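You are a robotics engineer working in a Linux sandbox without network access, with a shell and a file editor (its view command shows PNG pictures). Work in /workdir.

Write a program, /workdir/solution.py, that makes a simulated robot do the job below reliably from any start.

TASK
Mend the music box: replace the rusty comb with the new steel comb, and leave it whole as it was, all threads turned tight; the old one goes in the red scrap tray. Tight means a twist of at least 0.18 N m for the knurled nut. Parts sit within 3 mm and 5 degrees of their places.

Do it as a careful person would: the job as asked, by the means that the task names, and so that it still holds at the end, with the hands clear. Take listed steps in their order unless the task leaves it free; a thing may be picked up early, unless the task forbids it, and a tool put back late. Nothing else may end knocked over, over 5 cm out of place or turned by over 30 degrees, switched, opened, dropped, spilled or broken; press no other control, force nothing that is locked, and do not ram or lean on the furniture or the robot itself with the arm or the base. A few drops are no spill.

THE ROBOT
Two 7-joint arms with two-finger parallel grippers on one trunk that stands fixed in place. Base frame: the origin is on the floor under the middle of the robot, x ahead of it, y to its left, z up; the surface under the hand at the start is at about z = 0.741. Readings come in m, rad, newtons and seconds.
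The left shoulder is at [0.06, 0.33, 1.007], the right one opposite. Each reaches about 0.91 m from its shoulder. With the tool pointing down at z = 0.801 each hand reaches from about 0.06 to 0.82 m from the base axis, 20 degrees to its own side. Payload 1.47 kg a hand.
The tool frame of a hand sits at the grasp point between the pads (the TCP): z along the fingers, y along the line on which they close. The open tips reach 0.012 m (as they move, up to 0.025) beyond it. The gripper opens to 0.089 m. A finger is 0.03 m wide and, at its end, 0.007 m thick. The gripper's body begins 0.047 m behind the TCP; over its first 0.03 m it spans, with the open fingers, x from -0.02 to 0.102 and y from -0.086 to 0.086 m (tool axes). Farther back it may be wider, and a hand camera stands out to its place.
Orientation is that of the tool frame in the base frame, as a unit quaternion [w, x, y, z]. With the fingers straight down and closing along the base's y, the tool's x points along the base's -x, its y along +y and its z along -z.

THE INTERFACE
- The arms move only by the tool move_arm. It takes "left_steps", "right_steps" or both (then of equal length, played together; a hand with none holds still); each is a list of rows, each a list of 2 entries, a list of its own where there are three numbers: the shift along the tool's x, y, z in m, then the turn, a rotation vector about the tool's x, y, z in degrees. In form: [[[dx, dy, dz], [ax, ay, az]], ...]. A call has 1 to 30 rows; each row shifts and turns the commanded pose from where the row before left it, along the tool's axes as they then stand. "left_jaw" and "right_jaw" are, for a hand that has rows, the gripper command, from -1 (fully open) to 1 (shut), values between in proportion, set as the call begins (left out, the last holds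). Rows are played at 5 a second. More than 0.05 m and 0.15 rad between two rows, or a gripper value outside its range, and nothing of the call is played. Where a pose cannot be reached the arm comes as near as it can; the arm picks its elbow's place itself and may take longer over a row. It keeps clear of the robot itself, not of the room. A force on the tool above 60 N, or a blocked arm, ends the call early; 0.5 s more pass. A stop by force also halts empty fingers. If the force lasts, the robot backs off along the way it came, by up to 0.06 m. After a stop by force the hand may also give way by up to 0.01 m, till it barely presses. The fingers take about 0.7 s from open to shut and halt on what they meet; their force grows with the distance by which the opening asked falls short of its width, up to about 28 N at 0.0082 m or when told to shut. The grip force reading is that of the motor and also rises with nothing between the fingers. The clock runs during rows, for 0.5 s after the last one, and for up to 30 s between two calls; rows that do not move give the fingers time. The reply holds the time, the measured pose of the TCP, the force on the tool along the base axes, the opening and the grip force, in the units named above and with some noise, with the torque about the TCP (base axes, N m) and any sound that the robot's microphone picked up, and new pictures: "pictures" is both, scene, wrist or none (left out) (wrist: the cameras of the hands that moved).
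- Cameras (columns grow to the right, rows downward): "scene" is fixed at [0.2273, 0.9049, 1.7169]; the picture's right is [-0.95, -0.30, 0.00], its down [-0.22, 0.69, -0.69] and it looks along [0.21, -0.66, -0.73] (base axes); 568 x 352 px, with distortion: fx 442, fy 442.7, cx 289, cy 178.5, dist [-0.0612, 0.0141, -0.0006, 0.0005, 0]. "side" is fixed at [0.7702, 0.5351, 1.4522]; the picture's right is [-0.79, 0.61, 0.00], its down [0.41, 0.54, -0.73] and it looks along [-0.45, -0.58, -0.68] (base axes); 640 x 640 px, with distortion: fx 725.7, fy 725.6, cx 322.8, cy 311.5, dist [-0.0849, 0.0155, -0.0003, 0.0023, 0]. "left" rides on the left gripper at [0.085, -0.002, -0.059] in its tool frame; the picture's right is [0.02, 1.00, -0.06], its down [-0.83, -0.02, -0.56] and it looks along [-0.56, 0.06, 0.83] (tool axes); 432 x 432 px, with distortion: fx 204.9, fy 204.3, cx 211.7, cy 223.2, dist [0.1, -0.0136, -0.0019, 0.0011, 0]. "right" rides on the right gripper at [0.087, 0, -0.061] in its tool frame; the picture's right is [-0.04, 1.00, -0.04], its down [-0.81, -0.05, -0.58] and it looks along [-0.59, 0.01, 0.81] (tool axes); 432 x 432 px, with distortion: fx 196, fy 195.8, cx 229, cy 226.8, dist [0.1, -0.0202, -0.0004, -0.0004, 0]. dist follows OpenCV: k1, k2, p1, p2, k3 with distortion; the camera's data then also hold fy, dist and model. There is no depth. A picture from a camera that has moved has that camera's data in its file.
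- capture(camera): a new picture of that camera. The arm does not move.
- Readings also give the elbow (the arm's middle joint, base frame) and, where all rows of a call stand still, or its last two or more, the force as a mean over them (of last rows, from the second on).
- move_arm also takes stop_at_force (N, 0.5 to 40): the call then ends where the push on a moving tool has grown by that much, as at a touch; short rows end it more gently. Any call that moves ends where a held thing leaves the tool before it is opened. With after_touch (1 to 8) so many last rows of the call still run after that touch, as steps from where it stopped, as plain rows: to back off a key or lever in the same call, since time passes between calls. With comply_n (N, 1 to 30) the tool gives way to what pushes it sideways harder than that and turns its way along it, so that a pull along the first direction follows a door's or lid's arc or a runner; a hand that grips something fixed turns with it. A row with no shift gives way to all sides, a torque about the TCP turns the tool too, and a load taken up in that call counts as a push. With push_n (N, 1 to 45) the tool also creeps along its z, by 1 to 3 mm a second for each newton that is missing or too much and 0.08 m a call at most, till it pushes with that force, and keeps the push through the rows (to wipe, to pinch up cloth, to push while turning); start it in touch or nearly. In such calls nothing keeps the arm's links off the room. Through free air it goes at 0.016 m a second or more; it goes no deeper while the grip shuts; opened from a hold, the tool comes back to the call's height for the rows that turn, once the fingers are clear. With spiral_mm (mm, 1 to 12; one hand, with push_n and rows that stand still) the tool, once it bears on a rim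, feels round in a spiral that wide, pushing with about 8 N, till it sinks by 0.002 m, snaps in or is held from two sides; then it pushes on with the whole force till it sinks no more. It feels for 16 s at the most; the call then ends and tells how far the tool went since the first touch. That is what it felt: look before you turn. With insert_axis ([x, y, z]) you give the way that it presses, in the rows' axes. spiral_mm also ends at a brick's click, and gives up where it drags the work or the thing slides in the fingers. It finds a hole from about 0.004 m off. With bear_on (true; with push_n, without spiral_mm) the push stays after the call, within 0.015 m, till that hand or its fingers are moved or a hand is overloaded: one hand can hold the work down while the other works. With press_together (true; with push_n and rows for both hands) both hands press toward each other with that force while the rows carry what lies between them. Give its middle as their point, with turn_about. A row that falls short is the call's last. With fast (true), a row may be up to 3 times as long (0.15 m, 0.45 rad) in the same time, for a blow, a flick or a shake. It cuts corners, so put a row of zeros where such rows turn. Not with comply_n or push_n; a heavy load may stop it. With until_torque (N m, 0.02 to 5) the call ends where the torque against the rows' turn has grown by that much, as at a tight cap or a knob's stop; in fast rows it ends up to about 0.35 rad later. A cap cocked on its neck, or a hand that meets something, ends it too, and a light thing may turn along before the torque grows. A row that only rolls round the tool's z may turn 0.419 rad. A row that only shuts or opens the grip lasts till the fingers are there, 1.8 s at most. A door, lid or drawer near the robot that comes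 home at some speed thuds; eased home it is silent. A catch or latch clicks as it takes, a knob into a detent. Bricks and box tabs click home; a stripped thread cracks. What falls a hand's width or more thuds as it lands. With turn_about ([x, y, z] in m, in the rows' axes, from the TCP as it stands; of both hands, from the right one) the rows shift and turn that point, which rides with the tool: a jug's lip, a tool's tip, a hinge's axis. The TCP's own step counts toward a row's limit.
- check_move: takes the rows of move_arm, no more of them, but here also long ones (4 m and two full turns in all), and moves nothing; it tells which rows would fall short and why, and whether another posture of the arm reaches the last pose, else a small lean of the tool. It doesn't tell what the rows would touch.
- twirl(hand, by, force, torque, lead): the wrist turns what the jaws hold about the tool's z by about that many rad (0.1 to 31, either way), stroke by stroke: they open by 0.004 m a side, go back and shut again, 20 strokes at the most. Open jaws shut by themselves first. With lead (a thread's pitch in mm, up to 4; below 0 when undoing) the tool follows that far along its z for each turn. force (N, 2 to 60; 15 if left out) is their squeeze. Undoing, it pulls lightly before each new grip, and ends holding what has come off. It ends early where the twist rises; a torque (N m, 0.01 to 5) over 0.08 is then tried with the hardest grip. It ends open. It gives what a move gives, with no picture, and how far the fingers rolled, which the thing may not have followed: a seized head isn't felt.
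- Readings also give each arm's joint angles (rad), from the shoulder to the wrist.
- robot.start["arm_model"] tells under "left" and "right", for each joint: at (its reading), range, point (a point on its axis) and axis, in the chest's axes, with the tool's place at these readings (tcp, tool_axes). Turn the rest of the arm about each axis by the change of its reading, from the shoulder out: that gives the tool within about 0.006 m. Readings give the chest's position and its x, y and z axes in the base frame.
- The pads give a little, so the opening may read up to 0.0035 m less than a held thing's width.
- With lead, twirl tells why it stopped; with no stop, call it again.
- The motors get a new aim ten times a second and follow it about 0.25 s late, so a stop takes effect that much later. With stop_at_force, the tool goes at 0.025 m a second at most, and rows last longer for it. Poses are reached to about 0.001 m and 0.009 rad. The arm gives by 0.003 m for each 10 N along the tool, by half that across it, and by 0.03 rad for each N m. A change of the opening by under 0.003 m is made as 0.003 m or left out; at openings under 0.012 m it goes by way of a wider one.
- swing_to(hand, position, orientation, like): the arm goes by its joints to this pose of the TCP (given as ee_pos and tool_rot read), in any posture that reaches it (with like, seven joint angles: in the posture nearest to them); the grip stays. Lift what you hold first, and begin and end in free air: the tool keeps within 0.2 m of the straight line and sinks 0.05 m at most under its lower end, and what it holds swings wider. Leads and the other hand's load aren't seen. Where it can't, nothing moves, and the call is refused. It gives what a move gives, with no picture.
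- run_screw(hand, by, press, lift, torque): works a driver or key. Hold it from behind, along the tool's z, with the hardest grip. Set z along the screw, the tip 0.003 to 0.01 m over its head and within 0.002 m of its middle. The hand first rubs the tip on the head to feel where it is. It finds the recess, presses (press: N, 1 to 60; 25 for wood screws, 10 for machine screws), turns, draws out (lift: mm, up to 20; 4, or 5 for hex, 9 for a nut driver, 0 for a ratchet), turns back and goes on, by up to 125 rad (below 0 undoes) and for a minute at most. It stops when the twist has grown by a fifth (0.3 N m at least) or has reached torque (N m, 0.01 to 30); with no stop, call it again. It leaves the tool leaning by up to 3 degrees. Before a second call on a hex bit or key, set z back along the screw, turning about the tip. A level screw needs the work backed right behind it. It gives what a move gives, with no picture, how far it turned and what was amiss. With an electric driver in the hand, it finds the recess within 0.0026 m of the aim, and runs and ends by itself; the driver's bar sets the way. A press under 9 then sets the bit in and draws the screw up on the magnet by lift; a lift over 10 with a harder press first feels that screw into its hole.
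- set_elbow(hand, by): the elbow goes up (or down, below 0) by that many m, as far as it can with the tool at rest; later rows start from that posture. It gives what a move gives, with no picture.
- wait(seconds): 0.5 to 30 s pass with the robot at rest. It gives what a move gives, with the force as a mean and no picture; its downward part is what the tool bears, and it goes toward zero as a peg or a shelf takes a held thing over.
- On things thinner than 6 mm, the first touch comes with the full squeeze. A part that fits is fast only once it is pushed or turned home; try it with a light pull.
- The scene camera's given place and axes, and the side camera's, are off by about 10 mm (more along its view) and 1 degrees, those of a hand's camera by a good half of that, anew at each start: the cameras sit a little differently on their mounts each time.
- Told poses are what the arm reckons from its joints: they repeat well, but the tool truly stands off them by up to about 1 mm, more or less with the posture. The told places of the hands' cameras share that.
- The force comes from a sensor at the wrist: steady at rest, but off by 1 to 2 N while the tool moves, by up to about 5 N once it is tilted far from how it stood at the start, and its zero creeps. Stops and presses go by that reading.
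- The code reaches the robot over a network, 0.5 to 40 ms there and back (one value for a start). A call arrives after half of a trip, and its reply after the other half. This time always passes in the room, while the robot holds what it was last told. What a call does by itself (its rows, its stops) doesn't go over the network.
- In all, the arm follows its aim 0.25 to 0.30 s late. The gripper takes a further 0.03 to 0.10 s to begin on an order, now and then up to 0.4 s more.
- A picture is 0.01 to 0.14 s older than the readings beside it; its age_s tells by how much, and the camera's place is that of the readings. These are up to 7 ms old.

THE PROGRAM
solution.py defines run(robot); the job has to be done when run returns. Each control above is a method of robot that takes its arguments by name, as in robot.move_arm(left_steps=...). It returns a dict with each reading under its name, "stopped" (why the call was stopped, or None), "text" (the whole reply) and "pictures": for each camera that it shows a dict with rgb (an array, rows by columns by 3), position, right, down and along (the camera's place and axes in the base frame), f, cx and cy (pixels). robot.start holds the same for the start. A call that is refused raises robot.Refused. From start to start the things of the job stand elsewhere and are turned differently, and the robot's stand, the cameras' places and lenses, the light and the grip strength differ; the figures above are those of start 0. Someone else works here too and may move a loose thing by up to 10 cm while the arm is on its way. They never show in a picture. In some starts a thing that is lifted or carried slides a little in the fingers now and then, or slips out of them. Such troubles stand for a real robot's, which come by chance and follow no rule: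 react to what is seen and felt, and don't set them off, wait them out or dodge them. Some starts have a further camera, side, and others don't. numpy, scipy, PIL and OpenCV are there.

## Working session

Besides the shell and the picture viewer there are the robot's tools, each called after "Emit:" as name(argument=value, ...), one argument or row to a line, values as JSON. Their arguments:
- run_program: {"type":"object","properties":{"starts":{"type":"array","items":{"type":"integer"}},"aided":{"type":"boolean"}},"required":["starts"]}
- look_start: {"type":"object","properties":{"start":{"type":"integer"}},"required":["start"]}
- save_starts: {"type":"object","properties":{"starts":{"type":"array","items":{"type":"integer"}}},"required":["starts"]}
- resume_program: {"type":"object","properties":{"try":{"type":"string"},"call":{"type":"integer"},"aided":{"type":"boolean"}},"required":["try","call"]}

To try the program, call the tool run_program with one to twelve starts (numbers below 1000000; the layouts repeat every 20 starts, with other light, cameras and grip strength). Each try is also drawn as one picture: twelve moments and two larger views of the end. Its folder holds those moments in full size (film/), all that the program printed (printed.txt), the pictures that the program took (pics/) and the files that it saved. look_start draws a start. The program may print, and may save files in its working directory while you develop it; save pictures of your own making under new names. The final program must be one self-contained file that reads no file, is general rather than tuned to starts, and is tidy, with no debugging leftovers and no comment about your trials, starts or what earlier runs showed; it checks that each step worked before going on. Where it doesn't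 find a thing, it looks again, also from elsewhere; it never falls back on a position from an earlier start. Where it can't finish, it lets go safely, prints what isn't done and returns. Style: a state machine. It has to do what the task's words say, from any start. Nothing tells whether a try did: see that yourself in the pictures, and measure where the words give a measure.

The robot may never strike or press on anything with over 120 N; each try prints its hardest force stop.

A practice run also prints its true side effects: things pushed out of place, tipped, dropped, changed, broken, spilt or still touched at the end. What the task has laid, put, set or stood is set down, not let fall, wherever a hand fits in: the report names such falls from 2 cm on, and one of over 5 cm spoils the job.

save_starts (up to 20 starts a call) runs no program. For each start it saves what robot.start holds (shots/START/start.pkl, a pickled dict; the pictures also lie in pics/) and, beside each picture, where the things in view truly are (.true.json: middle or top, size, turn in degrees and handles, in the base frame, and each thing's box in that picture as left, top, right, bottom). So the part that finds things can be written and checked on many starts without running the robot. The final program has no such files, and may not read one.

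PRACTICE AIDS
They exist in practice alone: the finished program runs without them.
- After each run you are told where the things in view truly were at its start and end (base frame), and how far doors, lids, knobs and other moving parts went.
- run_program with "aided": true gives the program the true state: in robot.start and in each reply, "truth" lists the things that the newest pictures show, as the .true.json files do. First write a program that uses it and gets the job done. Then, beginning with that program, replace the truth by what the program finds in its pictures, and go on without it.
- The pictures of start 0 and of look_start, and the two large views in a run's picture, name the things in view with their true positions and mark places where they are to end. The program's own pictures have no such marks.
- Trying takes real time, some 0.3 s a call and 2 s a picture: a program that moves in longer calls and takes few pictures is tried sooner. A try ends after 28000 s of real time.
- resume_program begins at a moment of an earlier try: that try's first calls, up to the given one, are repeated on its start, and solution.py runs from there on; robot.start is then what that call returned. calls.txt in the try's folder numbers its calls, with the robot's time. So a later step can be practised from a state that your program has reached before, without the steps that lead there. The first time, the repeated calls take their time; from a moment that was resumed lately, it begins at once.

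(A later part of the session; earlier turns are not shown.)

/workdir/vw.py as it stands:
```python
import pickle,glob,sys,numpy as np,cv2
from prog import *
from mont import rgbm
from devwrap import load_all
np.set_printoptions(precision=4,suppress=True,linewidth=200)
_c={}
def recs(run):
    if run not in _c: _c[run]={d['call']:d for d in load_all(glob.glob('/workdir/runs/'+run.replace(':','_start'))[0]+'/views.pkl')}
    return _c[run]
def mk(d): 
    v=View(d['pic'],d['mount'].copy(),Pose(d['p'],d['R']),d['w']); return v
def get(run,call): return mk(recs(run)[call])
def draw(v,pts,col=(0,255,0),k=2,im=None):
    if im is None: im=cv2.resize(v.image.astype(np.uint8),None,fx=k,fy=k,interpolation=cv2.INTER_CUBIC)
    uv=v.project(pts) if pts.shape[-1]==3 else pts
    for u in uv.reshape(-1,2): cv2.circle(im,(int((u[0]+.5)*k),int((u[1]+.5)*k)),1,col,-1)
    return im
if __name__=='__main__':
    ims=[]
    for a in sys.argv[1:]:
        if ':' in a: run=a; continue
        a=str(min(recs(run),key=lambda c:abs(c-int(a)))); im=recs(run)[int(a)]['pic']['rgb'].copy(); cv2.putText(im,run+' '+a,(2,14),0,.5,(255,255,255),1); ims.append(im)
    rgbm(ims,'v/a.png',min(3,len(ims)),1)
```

```bash
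cd /workdir && cat src/c_arm.py src/d_world.py
```

```text
# ---------------------------------------------------------------- arms
# An aim is the tool's x, y, z, its yaw, and its lean from straight down (a turn about x and y).

DOWN = np.diag([-1.0, 1.0, -1.0])
WRIST = 0.25
STILL = [[0.0, 0.0, 0.0], [0.0, 0.0, 0.0]]


class Setback(Exception):
    """A step didn't work out; the job looks again and goes on."""


class GiveUp(Exception):
    """The job can't be finished."""


def lean(aim):
    return turn([*aim[4:], 0])


def tool_pose(aim):
    return Pose(aim[:3], lean(aim) @ turn(UP * aim[3]) @ DOWN)


def raised(aim, by):
    return aim + np.r_[UP * by, 0, 0, 0]


def drawn_back(aim, by):
    return aim - np.r_[tool_pose(aim).R[:, 2] * by, 0, 0, 0]


class Arm:
    """One arm. Rows count from the commanded pose, so that pose is kept here as aim."""

    def __init__(self, robot, side):
        self.robot, self.side = robot, side
        self.sign = 1 if side == "left" else -1
        self.shoulder = np.array([0.06, 0.33 * self.sign, 1.007])
        self.elbow = np.array([0.08, 0.42 * self.sign, 1.27])
        self.mount = PLAIN_MOUNT.copy()
        self.calibrated = False
        self.reply = robot.start
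        self.aim = self.measured()

    def read(self, name):
        return np.array(self.reply[f"{self.side}_{name}"])

    @property
    def tool(self):
        w, x, y, z = self.read("tool_rot")
        return Pose(self.read("ee_pos"), Rotation.from_quat([x, y, z, w]).as_matrix())

    @property
    def opening(self):
        return float(self.read("grip_width"))

    @property
    def stopped(self):
        return self.reply["stopped"] or ""

    @property
    def wound(self):
        """Whether the elbow has drifted so far round that the shoulder may come to its end."""
        return abs(self.read("joint angles")[2]) > 1.3

    def forearm(self, aim):
        """About the forearm's direction, as it is with the tool's lean taken out."""
        return unit(drawn_back(aim, WRIST)[:3] - self.elbow) @ lean(aim)

    def twist(self, aim):
        """The wrist's turn from the one yaw that it can't take."""
        x, y, _ = self.forearm(aim)
        return self.sign * (aim[3] - np.arctan2(y, x))

    def twisted(self, aim, twist):
        return aim + [0, 0, 0, self.sign * (twist - self.twist(aim)), 0, 0]

    def aim_at(self, tool, twist=np.pi):
        """The aim for a tool pose, its yaw unwrapped around the given twist of the wrist."""
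        swing = unit(np.cross(tool.R[:, 2], UP)) * (np.pi - tool.tilt)
        aim = np.r_[tool.p, Pose(R=turn(-swing) @ tool.R).yaw, swing[:2]]
        return self.twisted(aim, twist + wrap(self.twist(aim) - twist))

    def measured(self):
        return self.aim_at(self.tool, self.read("joint angles")[6] + np.pi)

    def reaches(self, aim, spare=0.0):
        wrist = drawn_back(aim, WRIST)[:3] - self.shoulder
        out, leaning = norm(wrist[:2]), norm(aim[4:])
        return (out > 0.2 and np.hypot(out - 0.076, wrist[2]) < 0.62 and self.forearm(aim)[2] > -0.87
                and abs(self.twist(aim) - np.pi) < 2.75 - 0.4 * leaning - spare)

    def upright(self, point, yaw):
        """An aim pointing down at a point, as near to the yaw as the wrist allows."""
        aim = np.r_[point, yaw, 0, 0]
        return self.twisted(aim, np.clip(self.twist(aim) % (2 * np.pi), 0.5, 2 * np.pi - 0.5))

    def play(self, rows, opening=None, **options):
        if opening is not None:
            options[f"{self.side}_jaw"] = float(np.clip(1 - 2 * opening / 0.089, -1, 1))
        self.reply = self.robot.move_arm(**{f"{self.side}_steps": rows}, **options)

    def pause(self, rows=1, opening=None, **options):
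        self.play([STILL] * rows, opening, **options)

    def follow(self, aims, step=0.03, opening=None, stop_at_force=None):
        """Goes through the aims in straight lines. Gives False if it stopped at a touch."""
        path = [self.aim]
        for aim in aims:
            change = aim - path[-1]
            count = int(np.ceil(max(norm(change[:3]) / step, np.abs(change[3:]).sum() / 0.14, 1)))
            path += list(np.linspace(path[-1], aim, count + 1)[1:])
        options = {"stop_at_force": stop_at_force} if stop_at_force else {}
        for first in range(0, len(path) - 1, 30):
            part = path[first:first + 31]
            poses = [tool_pose(aim) for aim in part]
            moves = [a.inverse() @ b for a, b in zip(poses, poses[1:])]
            self.play([[m.p.tolist(), Rotation.from_matrix(m.R).as_rotvec(degrees=True).tolist()]
                       for m in moves], opening, **options)
            self.aim, opening = part[-1], None
            if self.stopped:
                self.take_up(part)
                if stop_at_force and "force on the tool changed" in self.stopped:
                    return False
                raise Setback(self.stopped)
            if self.astray():
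                self.pause(2)
                if self.astray():
                    self.aim = self.measured()
                    raise Setback("the arm fell short of its aim")
        return True

    def roll(self, yaw, step=0.4):
        """Turns the tool about its own axis."""
        count = max(int(np.ceil(abs(yaw - self.aim[3]) / step)), 1)
        self.play([[STILL[0], [0.0, 0.0, float(np.degrees(self.aim[3] - yaw)) / count]]] * count)
        self.aim = self.measured() if self.stopped else np.r_[self.aim[:3], yaw, self.aim[4:]]

    def astray(self):
        error = self.measured() - self.aim
        return norm(error[:3]) > 0.008 or norm(error[3:]) > 0.04

    def take_up(self, path):
        """After a stop, the commanded pose is where the tool got to on its path."""
        here = self.measured()
        line = np.concatenate([np.linspace(a, b, 40) for a, b in zip(path, path[1:])])
        off = norm((line - here) * [1, 1, 1, 0.2, 0.2, 0.2])
        self.aim = line[off.argmin()] if off.min() < 0.003 else here

    def glide(self, aims, step=0.02, opening=None):
        """Goes through free air, where what error is left shows how the commanded pose has drifted."""
        self.follow(aims, step, opening)
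        error = self.measured() - self.aim
        self.aim = self.aim + 0.6 * error
        return error

    def settle(self, aim):
        for _ in range(3):
            error = self.glide([aim], 0.01)
            if norm(error[:3]) < 0.0008 and norm(error[3:]) < 0.01:
                break

    def feel(self, aim, force, step=0.002):
        """Moves gently toward an aim; gives True if it touched something on the way."""
        return not self.follow([aim], step=step, stop_at_force=force)

    def force(self):
        self.pause(3)
        return self.read("mean force")

    def look(self):
        self.pause(pictures="wrist")
        return View(self.reply["pictures"][self.side], self.mount, self.tool, self.opening)

    def unwind(self):
        """Brings the elbow back up, and the shoulder to the middle of its range."""
        self.reply = self.robot.set_elbow(hand=self.side, by=0.3)
        if self.wound:
            like = self.read("joint angles") * [0, 0, 0, 1, 0, 1, 1]
            self.reply = self.robot.swing_to(hand=self.side, position=self.read("ee_pos").tolist(),
                                             orientation=self.read("tool_rot").tolist(), like=like.tolist())
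        self.aim = self.measured()

    def twirl(self, by, **options):
        """Gives how far the fingers rolled."""
        self.reply = self.robot.twirl(hand=self.side, by=by, force=20, **options)
        self.aim = self.measured()
        return abs(self.reply.get("fingers rolled", by))


# ---------------------------------------------------------------- the things

COLLAR = 0.35
NUT_SLIDES = (0, 0.008, -0.008)
SLIDES = (0, 0.012, -0.012, 0.024, -0.024, 0.037, -0.037)


class Grip:
    """A way to hold a part: the tool's pose in its frame and the width between the pads.

    With an upright grip the part can be set down the right way up.
    """

    def __init__(self, tips, approach, closing, width, cost, upright=True):
        approach, closing = np.array(approach, float), np.array(closing, float)
        self.pose = Pose(tips - approach * finger_tip(width), np.c_[np.cross(closing, approach), closing, approach])
        self.width, self.cost, self.upright = width, cost, upright


class Part:
    """A loose part: its shape, how it is gripped, its seat on the box and where it is now."""

    def __init__(self, name, metal, scale, solid, outline, holes, bore, grip_height, seat):
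        self.name, self.metal = name, metal
        self.solid = solid * scale
        self.shape = Shape(scaled(outline, scale), np.array(holes) * scale, bore * scale, None, 0.5)
        self.width, self.height = 2 * self.solid[0, 1, 0], self.solid[0, 1, 2]
        self.grip_height = grip_height
        self.seat = Pose(np.array(seat) * scale)
        self.round = len(holes) == 1
        self.toothed = len(solid) > 1
        self.body = Body(self.prisms(), self.shape.holes, self.shape.bore)
        self.grips = sorted([*self.top_grips(), *self.other_grips()], key=lambda grip: grip.cost)
        self.pose = None
        self.sure = True
        self.on_studs = self.tight = self.fallen = False

    def prisms(self):
        """The part as profiles, each with the line along which it is drawn out."""
        if self.round:
            neck = COLLAR * self.height
            wheel, collar = (circle(0, 0, neck, share * self.width, 16)[:, :3] for share in (0.49, 0.31))
            return [(wheel, UP * (self.height - neck)), (collar[::-1], -UP * neck)]
        (back, end, _), (front, _, top) = self.solid[0]
        tips, _, thin = self.solid[-1, 1]
        profile = [(back, 0), (back, top), (front, top)] + [(front, thin), (tips, thin)] * self.toothed + [(tips, 0)]
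        return [(np.array([(x, end, z) for x, z in profile]), np.array([0, -2 * end, 0]))]

    def top_grips(self):
        """The grips from above; those at the middle and at full depth cost nothing."""
        for angle, slide, rise in product(np.radians(range(0, 360, 15) if self.round else (90, -90)),
                                          NUT_SLIDES if self.round else SLIDES,
                                          (0, (0.35 if self.round else 0.2) * self.height)):
            yield Grip(slide * heading(angle) + UP * (self.grip_height + rise), -UP, heading(angle + np.pi / 2),
                       self.width, 20 * abs(slide) + 60 * rise)

    def other_grips(self):
        """The grips for a part that lies on its side or on its back."""
        if self.round:
            for angle in np.radians(range(0, 360, 15)):
                closing = heading(angle + np.pi / 2)
                for slide in NUT_SLIDES:
                    yield Grip(slide * heading(angle) + UP * (COLLAR * self.height - 0.002), UP, closing,
                               0.62 * self.width, 2 + 20 * abs(slide), False)
                slant = turn(closing * np.radians(62))
                yield Grip(UP * 0.75 * self.height - slant @ (UP * 0.0035 + heading(angle) * 0.004), -slant @ UP,
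                           closing, self.width, 1.5)
            return
        back, front = self.solid[0, 0, 0], self.solid[-1, 1, 0]
        for slide, way in product(SLIDES, (1, -1)):
            cost = 2.5 - 12 * abs(slide)
            for side, depth in product((1, -1), (0.003, -0.002)):
                yield Grip([side * depth, slide, self.height / 2], [side, 0, 0], way * UP, self.height,
                           cost - 60 * depth, False)
            if self.toothed:
                yield Grip([(back + front) / 2, slide, 0.7 * self.height], UP, [way, 0, 0], front - back, cost, False)
                rocked = Pose([-back, slide, self.height], turn([0, np.arctan2(0.75 * self.height, front + back), 0]))
                yield Grip(rocked([(front + 3 * back) / 2, 0, 0]), rocked.R[:, 2], way * rocked.R[:, 0],
                           front - back, cost, False)

    def points(self, pose=None):
        return (pose or self.pose)(self.body.ridges[:, 0] + self.body.middle)

    @property
    def middle(self):
        return self.pose(self.body.middle)

    def looks_right(self, view, pose):
        """Whether the colour at a pose is that of the part's metal; glare may be brass or steel."""
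        points = pose(skin(self.solid * [0.7, 0.7, 1], 0.003))
        points = points[view.sees(points)]
        if not len(points):
            return False
        red, green, blue = np.median(view.sample(view.project(points)[None])[0], 0) + 12
        if green > 245:
            return self.metal != "rust"
        return self.metal == ("brass" if green > 1.42 * blue and red < 1.38 * green else
                              "rust" if red > 1.28 * green else "steel")

    def slack(self, sideways, upward):
        """The freedoms of a fit in which the part stays level."""
        return [sideways, sideways, upward, 0, 0, 0 if self.round else 0.05]

    def shows_in(self, hunt, views):
        return (hunt.cover > 0 and hunt.edges > (0.115 if self.round else 0.25)
                and any(self.looks_right(view, hunt.pose) for view in views))

    def borne_out(self, fit):
        return fit.edges > (0.3 if self.round else 0.47) and fit.holes > 0.45


def make_nut(name, scale, y):
    return Part(name, "brass", scale, blocks((-0.013, 0.013, -0.013, 0.013, 0, 0.016)),
                circle(0, 0, 0.016, 0.0126, 28), [(0, 0, 0.016)], 0.003, 0.0045, (0, y, NUT_SEAT))


def make_bar(scale):
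    return Part("clamp bar", "brass", scale, blocks((-0.009, 0.009, -0.052, 0.052, 0, 0.009)),
                rectangle(-0.009, 0.009, -0.052, 0.052, 0.009),
                [(0, STUD_Y, 0.009), (0, -STUD_Y, 0.009)], 0.0035, 0.002, (0, 0, BAR_SEAT))


def make_comb(name, metal, scale):
    teeth = rectangle(0.009, 0.0415, -0.054, 0.054, 0.003)
    outline = np.r_[rectangle(-0.009, 0.009, -0.055, 0.055, 0.012), teeth[teeth[:, 3] > 0.5]]
    solid = blocks((-0.009, 0.009, -0.055, 0.055, 0, 0.012), (0.009, 0.0415, -0.054, 0.054, 0, 0.003))
    return Part(name, metal, scale, solid, outline, [(0, STUD_Y, 0.012), (0, -STUD_Y, 0.012)], 0.0035, 0.005,
                (0, 0, COMB_SEAT))


class Tray:
    def __init__(self, pose, half):
        self.pose, self.half = pose, half

    @property
    def shape(self):
        x, y = self.half
        return Shape(rectangle(-x, x, -y, y, TRAY_RIM), channel=redness)

    @property
    def solid(self):
        x, y = self.half
        wall = 0.005
        return blocks((-x, wall - x, -y, y, 0, TRAY_RIM), (x - wall, x, -y, y, 0, TRAY_RIM),
                      (-x, x, -y, wall - y, 0, TRAY_RIM), (-x, x, y - wall, y, 0, TRAY_RIM),
                      (-x, x, -y, y, 0, TRAY_FLOOR))

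    def holds(self, part):
        points = self.pose.inside(part.points())
        return (np.abs(points[:, :2]) < self.half).all() and points[:, 2].min() < TRAY_FLOOR + 0.004

    def refit(self, views, solids=()):
        """Fits the rim's place and size, from the outside in; gives how well the pictures bear it out."""
        slack = np.array([0.02, 0.02, 0.2, 0.1, 0.1])
        self.half = self.half + 0.006

        def unpack(x):
            x = x * slack
            return self.pose.nudged([x[0], x[1], 0, 0, 0, x[2]]), np.r_[1 + x[3:], 1]

        def residuals(x):
            pose, stretch = unpack(x)
            return np.concatenate([sighting.errors(pose, stretch=stretch) for sighting in sightings] + [x])

        for reach in (0.02, 0.01, 0.003):
            sightings = [Sighting(view, self.shape, self.pose, reach, solids) for view in views]
            self.pose, stretch = unpack(least_squares(residuals, np.zeros(5), max_nfev=15, x_scale=0.2).x)
            self.half = self.half * stretch[:2]
        return Fit(views, self.shape, self.pose, [0.001, 0.001, 0, 0, 0, 0], [0.002], solids).edges


class Bench:
    """The table top as the survey shows it: where it is bare, and what stands around."""

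    CELL = 0.005

    def __init__(self, views, table, solids):
        self.grid = level_grid(np.array([0.5, 0.0, table]), (0.4, 0.7), self.CELL)
        bare, pale, seen, behind = (np.zeros(self.grid.shape[:2], bool) for _ in range(4))
        for view in views:
            rgb, valid = view.flatten(self.grid, solids)
            behind |= view.flatten(self.grid)[1] & ~valid
            log = np.log(cv2.medianBlur(rgb.astype(np.uint8), 3) + 12.0)
            colour = np.dstack([log[..., 0] - log[..., 1], log[..., 1] - log[..., 2], 0.2 * log[..., 1]])
            near = valid & (np.abs(self.grid[..., 0] - 0.42) < 0.15) & (np.abs(self.grid[..., 1]) < 0.45)
            bare |= valid & (norm((colour - np.median(colour[near], 0)) * [1, 0.6, 1]) < 0.14)
            red, _, blue = np.moveaxis(log - np.median(log[near], 0), -1, 0)
            pale |= valid & (blue > 0.2) & (blue > red + 0.2)
            seen |= valid
        other = cv2.morphologyEx(np.uint8(~bare & (seen | ~behind)), cv2.MORPH_OPEN, disc(2))
        leaflet, self.leaflet = self.find_leaflet(pale)
        self.beyond = (cv2.morphologyEx(other, cv2.MORPH_OPEN, disc(16)) | leaflet) > 0
        self.room = cv2.distanceTransform(1 - (other | leaflet), cv2.DIST_L2, 3) * self.CELL
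        self.inset = cv2.distanceTransform(np.uint8(~self.beyond), cv2.DIST_L2, 3) * self.CELL

    def find_leaflet(self, pale):
        """The large pale thing at the back: its cells, and points on its face, which leans away."""
        back = cv2.morphologyEx(np.uint8(pale & (self.grid[..., 0] > 0.5)), cv2.MORPH_CLOSE, disc(2))
        count, labels, stats, _ = cv2.connectedComponentsWithStats(back, connectivity=4)
        cells, areas = np.zeros_like(back), stats[1:, cv2.CC_STAT_AREA]
        if count < 2 or areas.max() * self.CELL ** 2 < 0.008:
            return cells, np.zeros((0, 3))
        hull = cv2.convexHull(cv2.findNonZero(np.uint8(labels == areas.argmax() + 1)))
        cv2.fillConvexPoly(cells, hull, 1)
        hull = cv2.approxPolyDP(hull, 3, True)[:, 0]
        ends = self.grid[hull[:, 1], hull[:, 0]]
        sides = np.roll(ends, -1, 0) - ends
        front = (ends + sides / 2)[:, 0] < ends[:, 0].mean()
        foot = (np.abs(sides[:, 1]) * front).argmax()
        points = self.grid[::2, ::2][cells[::2, ::2] > 0]
        along = (points - ends[foot]) @ unit(sides[foot])
        depth = np.abs(np.cross(unit(sides[foot]), points - ends[foot])[:, 2])
        within = (along > along[depth < 0.04].min() - 0.01) & (along < along[depth < 0.04].max() + 0.01)
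        return cells, (points + np.minimum(0.015 + 1.5 * depth, 0.3)[:, None] * UP)[within]

    def at(self, layer, points):
        cells = np.rint((np.asarray(points)[..., :2] - self.grid[0, 0, :2]) / self.CELL).astype(int)
        cells = np.clip(cells, 0, np.array(layer.shape) - 1)
        return layer[cells[..., 0], cells[..., 1]]


def find_box(views, centre, half):
    """The box by the edges of its brass plate: pose (or its half turn), scale and score."""
    grid = level_grid(centre + UP * PLATE_TOP, half, 0.003)
    plate = rectangle(*(np.array(PLATE) - [BOX_MIDDLE, BOX_MIDDLE, 0, 0]), 0)
    scales = (0.9, 0.94, 0.98, 1.02, 1.06, 1.1, 1.14)
    brass = False
    for rgb, valid in (view.flatten(grid) for view in views):
        brass = brass | valid & (yellowness(rgb) > np.median(yellowness(rgb)) + 0.25)
    best = search(views, [scaled(plate, s) for s in scales], grid, np.radians(np.arange(-90, 90, 3)), yellowness,
                  allowed=cv2.blur(np.float32(brass), (41, 41)) > 0.08)
    score, middle, number = peaks(best, grid, 1, 0.05)[0]
    return middle @ Pose((-BOX_MIDDLE * scales[number], 0, -PLATE_TOP)), scales[number], score


def half_turned(box, scale):
    return box @ Pose.level((2 * BOX_MIDDLE * scale, 0, 0), np.pi)


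def find_tray(views, centre, half, solids):
    grid = level_grid(centre + UP * 0.015, half, 0.003)
    halves = [np.array([x, y]) for x in (0.048, 0.056) for y in (0.072, 0.082)]
    outlines = [rectangle(-x, x, -y, y, 0) for x, y in halves]
    best = search(views, outlines, grid, np.radians(np.arange(-90, 90, 4)), redness, solids)
    score, pose, number = peaks(best, grid, 1, 0.05)[0]
    return Tray(pose.shifted(-UP * 0.015), halves[number]), score
```

```bash
cd /workdir && cat src/b_vision2.py; cat t24.py; cat devwrap.py | head -150
```

```text
# ---------------------------------------------------------------- finding a part in any pose

def steps(span, spacing=0.008):
    count = int(np.ceil(norm(span) / spacing))
    return (np.arange(count)[:, None] + 0.5) / count * span


class Body:
    """The surface of prisms with holes, for telling how it shows from any side.

    facets holds a point and a normal as long as its area; ridges a point, a direction
    and the normals of the two faces that meet there. The points count from the middle.
    """

    def __init__(self, prisms, holes, bore):
        self.facets, self.ridges = [], []
        for number, (ring, axis) in enumerate(prisms):
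            self.add_prism(ring, axis, ends=(1,) if number else (0, 1))
        for x, y, top in holes:
            for z, outward in ((0, -UP), (top, UP)):
                self.ridges += [(row[:3], np.cross(UP, row[3:]), outward, outward) for row in circle(x, y, z, bore, 10)]
        self.facets, self.ridges = np.float32(self.facets), np.float32(self.ridges)
        self.middle = (self.ridges[:, 0].min(0) + self.ridges[:, 0].max(0)) / 2
        self.facets[:, 0] -= self.middle
        self.ridges[:, 0] -= self.middle

    def add_prism(self, ring, axis, ends):
        sides = np.roll(ring, -1, 0) - ring
        normals, along, hub = unit(np.cross(sides, axis)), unit(axis), ring.mean(0)
        for start, side, normal, last in zip(ring, sides, normals, np.roll(normals, 1, 0)):
            points = (start + steps(side)[:, None] + steps(axis)).reshape(-1, 3)
            self.facets += [(point, normal * norm(side) * norm(axis) / len(points)) for point in points]
            self.ridges += [(point, along, normal, last) for point in start + steps(axis)]
            area = np.cross(start - hub, side) @ along / 2
            for end in ends:
                outward = along if end else -along
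                self.ridges += [(point, unit(side), normal, outward) for point in start + end * axis + steps(side)]
                self.facets += [(end * axis + hub + share * (start + side / 2 - hub), outward * area / 2)
                                for share in (0.5, 0.87)]


def laid_flat(turns):
    """The nearest orientations in which one of a thing's axes is upright."""
    up = turns[..., 2, :]
    axis = np.sign(up) * (np.abs(up) == np.abs(up).max(-1, keepdims=True))
    swing = np.cross(axis, up)
    return turns @ Rotation.from_rotvec(unit(swing) * np.arcsin(norm(swing))[..., None]).as_matrix()


def toned(rgb):
    return np.sqrt(cv2.GaussianBlur(np.float32(rgb), (0, 0), 0.8) + 10)


def unlikeness(now, before):
    """Up to 1 where two toned pictures differ, and below 0 where they don't."""
    differs = norm(np.maximum(np.maximum(cv2.erode(before, None) - now, now - cv2.dilate(before, None)), 0))
    return np.clip(4 * differs / np.maximum(cv2.dilate(differs, disc(6)), 1.2) - 2, -0.7, 1)


class Change:
    """Where a view differs from an earlier one from its place, or else from the bench's bare top.

    Its maps are those of an ideal pinhole camera. The standing solids hide what is behind them.
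    """

    FOCAL = 220

    def __init__(self, view, level, standing, earlier=None, bench=None):
        self.camera = camera = view.camera()
        rays = level_grid(UP, 1.0, 1 / self.FOCAL) @ camera.R.T
        self.points = points = camera.p + rays * (level - camera.p[2]) / np.minimum(rays[..., 2:], -0.01)
        self.depth = np.where(view.frames(view.project(points)), np.float32(np.inf), 0)
        self.depth[[0, -1]] = self.depth[:, [0, -1]] = 0
        for pose, solid in [(view.tool, grown(view.fingers, 0.004)), *standing]:
            self.depth[:] = np.minimum(self.depth, first_hit(camera.p, rays, pose, solid) + 0.008)
        now = view.sample(view.project(points))
        self.edges = edge_field(now, None, thinning=2).astype(np.complex64)
        if earlier:
            now, before = toned(now), toned(earlier.sample(earlier.project(points)))
            self.evidence = unlikeness(now, before * np.median(now / before))
        else:
            top = (self.depth == np.inf) & ~bench.at(bench.beyond, points)
            bare = np.where(top[..., None], now, np.median(now[top | ~top.any()], 0))
            now, bare = toned(now), toned(cv2.medianBlur(np.uint8(bare), 151))
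            self.evidence = top * unlikeness(now, bare * np.clip(norm(now) / norm(bare), 0.8, 1.12)[..., None])

    def ignore(self, pose, solid):
        """Takes away the evidence where a solid shows."""
        eye = self.camera.p
        self.evidence[first_hit(eye, self.points - eye, pose, grown(solid, 0.0035)) < np.inf] = 0

    def look_up(self, x, y, z):
        """The cells of the maps for points in the camera's frame, and whether these are in sight."""
        gain = self.FOCAL / np.maximum(z, 1e-3)
        row, column = (np.clip(k * gain + self.FOCAL + 0.5, 0, 2 * self.FOCAL).astype(int) for k in (x, y))
        cells = row * len(self.depth) + column
        return cells, (z > 0) & (z < self.depth.take(cells))

    def scores(self, body, places, turns):
        """For many poses of a body: how far its silhouette has changed, and how well its ridges show."""
        eyes = np.einsum("nij,ni->nj", turns, self.camera.p - places).astype(np.float32)
        places = np.float32(self.camera.inside(places).T[..., None])
        turns = np.float32((self.camera.R.T @ turns).transpose(1, 0, 2))

        def facing(rows, k):
            return eyes @ rows[:, k].T - (rows[:, 0] * rows[:, k]).sum(1)

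        cells, seen = self.look_up(*(turns @ body.facets[:, 0].T + places))
        area = (np.maximum(facing(body.facets, 1), 0) * seen * self.evidence.take(cells)).sum(1) / norm(eyes)
        (x, y, z), (dx, dy, dz) = turns @ body.ridges[:, 0].T + places, turns @ body.ridges[:, 1].T
        cells, seen = self.look_up(x, y, z)
        seen &= np.maximum(facing(body.ridges, 2), facing(body.ridges, 3)) > 0
        dz /= np.maximum(z, 1e-3)
        dx, dy, edges = dx - dz * x, dy - dz * y, self.edges.take(cells)
        agreement = ((dy * dy - dx * dx) * edges.real - 2 * dx * dy * edges.imag) / (dx * dx + dy * dy + 0.05)
        return 4 * area / norm(body.facets[:, 1]).sum(), 1.5 * ((agreement - 0.08) * seen).mean(1)


class Hunt:
    """The pose of a body that best explains the changes, bred from random poses round the seeds
    and from the hinted poses.

    sunk tells which points lie inside other things. cover and edges say how well the
    body's silhouette and its ridges are borne out.
    """

    FLIPS = Rotation.from_euler("ZY", [(z, y) for z in (0, 180) for y in range(0, 360, 45)], degrees=True).as_matrix()

    def __init__(self, body, changes, seeds, hints, sunk):
        self.body, self.changes, self.sunk = body, changes, sunk
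        self.random = np.random.default_rng(0)
        places = self.random.choice(seeds, 5000) + self.random.normal(0, 0.003, (5000, 3))
        turns = Rotation.from_euler("ZXY", self.random.uniform(-1, 1, (5000, 3)) * [np.pi, 0.6, np.pi]).as_matrix()
        for number, hint in enumerate(hints):
            places[number], turns[number] = hint(body.middle), hint.R
        best = np.argsort(-self.rate(places, turns)[0])[:200]
        places, turns, _ = self.breed(places[best], turns[best], 0.015, 0.001)
        for _ in range(2):
            flipped = np.tile(turns[0] @ self.FLIPS, (2, 1, 1))
            flipped = np.r_[flipped, Rotation.random(32, self.random).as_matrix()]
            places = np.tile(places[0], (len(flipped), 1))
            flat = self.breed(places, laid_flat(flipped), 0.006, 0.0004, level=True)
            places, turns, scores = self.breed(places, flipped, 0.006, 0.0004)
            if flat[2][0] > scores[0] - 0.15:
                places, turns, _ = flat
        self.pose = Pose(places[0] - turns[0] @ body.middle, turns[0])
        _, (self.cover,), (self.edges,) = self.rate(places[:1], turns[:1])

    def rate(self, places, turns):
        cover, edges = np.mean([change.scores(self.body, places, turns) for change in self.changes], 0)
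        points = self.body.ridges[::7, 0] @ turns.transpose(0, 2, 1) + places[:, None]
        return cover + 6 * edges - 5 * self.sunk(points).mean(1), cover, edges

    def breed(self, places, turns, widest, finest, level=False, litter=20):
        """Improves poses by ever smaller random moves and drops the worst; gives the best first."""
        points = self.body.ridges[:, 0]
        lever = np.sqrt(((points ** 2).sum(1)[:, None] - points ** 2).max(0))
        for spread in np.geomspace(widest, finest, 24):
            family = np.arange(len(places)) * litter
            places, turns = np.repeat(places, litter, 0), np.repeat(turns, litter, 0)
            moves = self.random.normal(0, spread, (2, *places.shape))
            shifts, swings = moves * self.random.integers(2, size=moves.shape)
            shifts[family] = swings[family] = 0
            places = places + np.einsum("nij,nj->ni", turns, shifts)
            turns = turns @ Rotation.from_rotvec(swings / lever * (turns[:, 2] if level else 1)).as_matrix()
            scores = self.rate(places, turns)[0]
            best = family + scores.reshape(-1, litter).argmax(1)
            best = best[np.argsort(-scores[best])[:max(int(0.9 * len(best)), 4)]]
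            places, turns, scores = places[best], turns[best], scores[best]
        return places, turns, scores


def changed_places(changes, centre, half, sunk):
    """The points in space at which most views have changed."""
    points = (level_grid(centre, half, 0.005)[:, :, None] + np.arange(0.005, 0.12, 0.01)[:, None] * UP).reshape(-1, 3)
    votes = 0
    for change in changes:
        cells, seen = change.look_up(*change.camera.inside(points).T)
        votes = votes + seen * cv2.blur(change.evidence, (5, 5)).take(cells)
    votes = np.where(sunk(points), -np.inf, votes)
    return points[votes >= votes.max() - 0.4 * abs(votes.max())]
from insp import *
import vw
def one(run):
    R=recs(run); sv=load_all('runs/'+run.replace(':','_start')+'/saves.pkl'); o=[]; ims=[]
    for c,r in R.items():
        if r['state']!='set_aside' or not r['held']: continue
        k=max(x for x in sv if x<c); j=Job.__new__(Job); j.__dict__.update(pickle.loads(sv[k][1]))
        if not j.held: continue
        v=mk(r); part=j.held; hp=v.tool@j.grip.inverse(); goal=Pose([*hp.p[:2],j.table],hp.R)
        ch=j.oddities(v,part)
        for thing in j.load(v): ch.ignore(*thing)
        odd=cv2.morphologyEx(np.uint8(ch.evidence>0.5),cv2.MORPH_OPEN,disc(4))>0
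        near=gap(goal,part.solid,ch.points)<0.03
        share=(odd&near).sum()/near.sum(); o.append('%d:%.3f'%(c,share))
        if share>.01:
            im=v.sample(v.project(ch.points)).astype(np.uint8); im[odd&near]=im[odd&near]//2+[0,0,127]; im=np.ascontiguousarray(im.transpose(1,0,2))[40:340,70:370].copy(); cv2.putText(im,'%s %d'%(run,c),(2,14),0,.5,(255,255,255),1); ims.append(im)
    print(run,*o,flush=True); vw._c.clear(); return ims
if __name__=='__main__':
    from multiprocessing import Pool
    with Pool(2) as p: R=p.map(one,[d[5:].replace('_start',':') for d in sorted(glob.glob('runs/025_*'))],1)
    rgbm(sum(R,[])[:8],'v/a.png',4,1)
"""dev only: runs prog.Job with logging; keeps prints tiny."""
import sys,pickle,builtins,traceback,copy,os,json
sys.path.insert(0,'/workdir')
import numpy as np
np.set_printoptions(precision=4,suppress=True,linewidth=200)
import importlib.util
def load_prog(path):
    spec=importlib.util.spec_from_file_location('prog',path); m=importlib.util.module_from_spec(spec); sys.modules['prog']=m; spec.loader.exec_module(m); return m
def load_all(path):
    out=None
    with open(path,'rb') as f:
        while True:
            try: x=pickle.load(f)
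            except (EOFError,pickle.UnpicklingError): return out
            out=x if out is None else out+x if isinstance(x,list) else out|x
def keep(name,x):
    with open(name,'ab') as f: pickle.dump(x,f)
LOG=[None]; N=[0]; TRUTH={}; SHORT=[]
def KEY(p): return {'clamp bar':'brass clamp bar','left nut':'knurled nut','right nut':'knurled nut'}.get(p.name,p.name)
def log(*a):
    LOG[0].write(' '.join(str(x) for x in a)+'\n'); LOG[0].flush()
class Spy:
    def __init__(s,r): s.r=r; s.start=r.start; s.Refused=r.Refused; s.t=0
    def __getattr__(s,k):
        f=getattr(s.r,k)
        def g(**kw):
            N[0]+=1
            r=f(**kw); s.t=r.get('t',s.t)
            side=kw.get('hand') or ('left' if 'left_steps' in kw else 'right')
            if 'truth' in r:
                for t in r['truth']: TRUTH.setdefault(t['name'],[])
                for n in {t['name'] for t in r['truth']}: TRUTH[n]=[t for t in r['truth'] if t['name']==n]
            if side+'_ee_pos' in r:
                o={a:b for a,b in kw.items() if not a.endswith('steps')}
                extra=[l for l in r['text'].split('\n') if not l.startswith(('left_','right_','chest','t:','stopped','truth','left joints','right joints'))]
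                log('   #%d %.1f %s %s n%d'%(N[0],s.t,k[:5],side[0],len(kw.get(side+'_steps',[]))),o,'p',r[side+'_ee_pos'],'F',r.get(side+'_mean force',r[side+'_contact_force']),'T',r[side+'_ft_torque'],'w',r[side+'_grip_width'],'j',np.round(r[side+'_joint angles'],1)[[0,1,2,6]],r['stopped'] or '',extra or '')
            return r
        return g
def state_of(job):
    j=copy.copy(job); d=dict(j.__dict__); robots=[a.robot for a in job.arms]; replies=[a.reply for a in job.arms]
    for a in job.arms: a.robot=None; a.reply={k:v for k,v in a.reply.items() if k not in('pictures',)}
    try: return pickle.dumps(d)
    finally:
        for a,r,q in zip(job.arms,robots,replies): a.robot=r; a.reply=q
def main(robot,path='/workdir/prog.py',patch=None,resume=None):
    import shutil; shutil.copy(path,'prog_used.py')
    P=load_prog('prog_used.py'); LOG[0]=open('log.txt','w'); spy=Spy(robot)
    def say(*a):
        log('SAY',*a); SHORT.append(' '.join(map(str,a)))
    P.print=say
    look=P.Arm.look
    def look2(a):
        v=look(a); v.call=N[0]
        keep('views.pkl',[dict(call=N[0],hand=a.side,pic=a.reply['pictures'][a.side],p=v.tool.p,R=v.tool.R,w=a.opening,mount=a.mount.copy(),truth=a.reply.get('truth'),state=STATE[0],held=job.held.name if job.held else None)])
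        log('      view',N[0],'aim',a.aim,'err',((a.measured()-a.aim)*1e3).round(1),'twist model %.2f true %.2f'%(a.twist(a.aim),a.read('joint angles')[6]+np.pi))
        return v
    P.Arm.look=look2
    init=P.Fit.__init__
    def init2(f,views,shape,pose,slack,*a,**k):
        init(f,views,shape,pose,slack,*a,**k)
        if STATE[0]!='search_table' or f.edges>0.5: log('      fit',[getattr(v,'call',0) for v in views],'n%d h%d'%(len(shape.outline),len(shape.holes)),f.pose.p,'yaw %.1f tilt %.1f'%(np.degrees(f.pose.yaw),np.degrees(f.pose.tilt)),'d',((f.pose.p-pose.p)*1e3).round(1),'e %.2f h %.2f'%(f.edges,f.holes))
    P.Fit.__init__=init2
    cal=P.calibrate
    def cal2(views,*a):
        r=cal(views,*a); log('      calib',r[0].p,'%.2f s %.4f'%(np.degrees(r[0].yaw),r[1]),'e %.2f h %.2f'%r[2:4],views[0].mount); return r
    P.calibrate=cal2
    touch=P.Workshop.touch
    def touch2(*a):
        r=touch(*a); log('NOTE rise %.1f'%(r*1e3)); return r
    P.Workshop.touch=touch2
    grope=P.Job.grope
    def grope2(j,*a):
        n=N[0]; r=grope(j,*a); log('NOTE grope',r,(N[0]-n)//2); return r
    P.Job.grope=grope2
    hunt=P.Hunt.__init__
    def hunt2(h,body,changes,*a):
        hunt(h,body,changes,*a); m=h.pose(body.middle); T=min(TRUTH.get(KEY(job.part),[]),key=lambda t:P.norm(t['centre']-m),default=None)
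        log('NOTE hunt%d'%len(changes),(job.box.inside(m)*1e3).round().astype(int),'t%.0f c%.2f e%.2f'%(np.degrees(h.pose.tilt),h.cover,h.edges),T and 'off %.0f t%s'%(1e3*P.norm(T['centre']-m),T['tilt']))
    P.Hunt.__init__=hunt2
    P.View.__getstate__=lambda v: dict(v.__dict__,image=v.image.astype(np.uint8),fields={})
    P.View.__setstate__=lambda v,d: v.__dict__.update(d,image=d['image'].astype(np.float32))
    STATE=['']; SAVES={}
    job=P.Job(spy); state='survey'
    if resume:
        N[0]=resume[1]; sv=load_all('/workdir/runs/'+resume[0]+'/saves.pkl'); k=max(c for c in sv if c<=N[0]); state,blob=sv[k]
        job.__dict__.update(pickle.loads(blob))
        for a in job.arms:
            a.robot=spy
            if k!=N[0]: a.reply=robot.start; a.aim=a.measured()
    if patch: state=patch(P,job,log) or state
    for name in P.STATES if hasattr(P,'STATES') else 'survey calibrate begin_step prepare search_box search_table found push hand_over locate grasp unscrew lift carry set_aside scrap put_on tighten recover finish give_up check_seat'.split():
        if hasattr(P.Job,name):
            def wrap(name,f):
                def g(self):
                    STATE[0]=name; tr=''
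                    if self.steps:
                        key={'clamp bar':'brass clamp bar','left nut':'knurled nut','right nut':'knurled nut'}.get(self.part.name,self.part.name)
                        tr=[(t.get('centre'),t.get('yaw'),t.get('tilt')) for t in TRUTH.get(key,[])]
                    if name in('hand_over','push'): log('NOTE',name)
                    log('STATE',name,'call',N[0],'t',spy.t,tr,'grip',None if self.grip is None else (self.grip.p*1e3).round(1))
                    if name in('begin_step','put_on','recover','search_box','search_table','found','tighten','carry','hand_over','locate'):
                        ov=self.__dict__.pop('overview',None); keep('saves.pkl',{N[0]:(name,state_of(self))})
                        if ov: self.overview=ov
                    return f(self)
                return g
            setattr(P.Job,name,wrap(name,getattr(P.Job,name)))
    try: job.run(state)
    except Exception: log(traceback.format_exc()); SHORT.append(traceback.format_exc()[-400:])
    print('|'.join(s[:70] for s in SHORT if not s.endswith(('aside','onto the studs','into the tray')) or ':' in s)[-60:])
```

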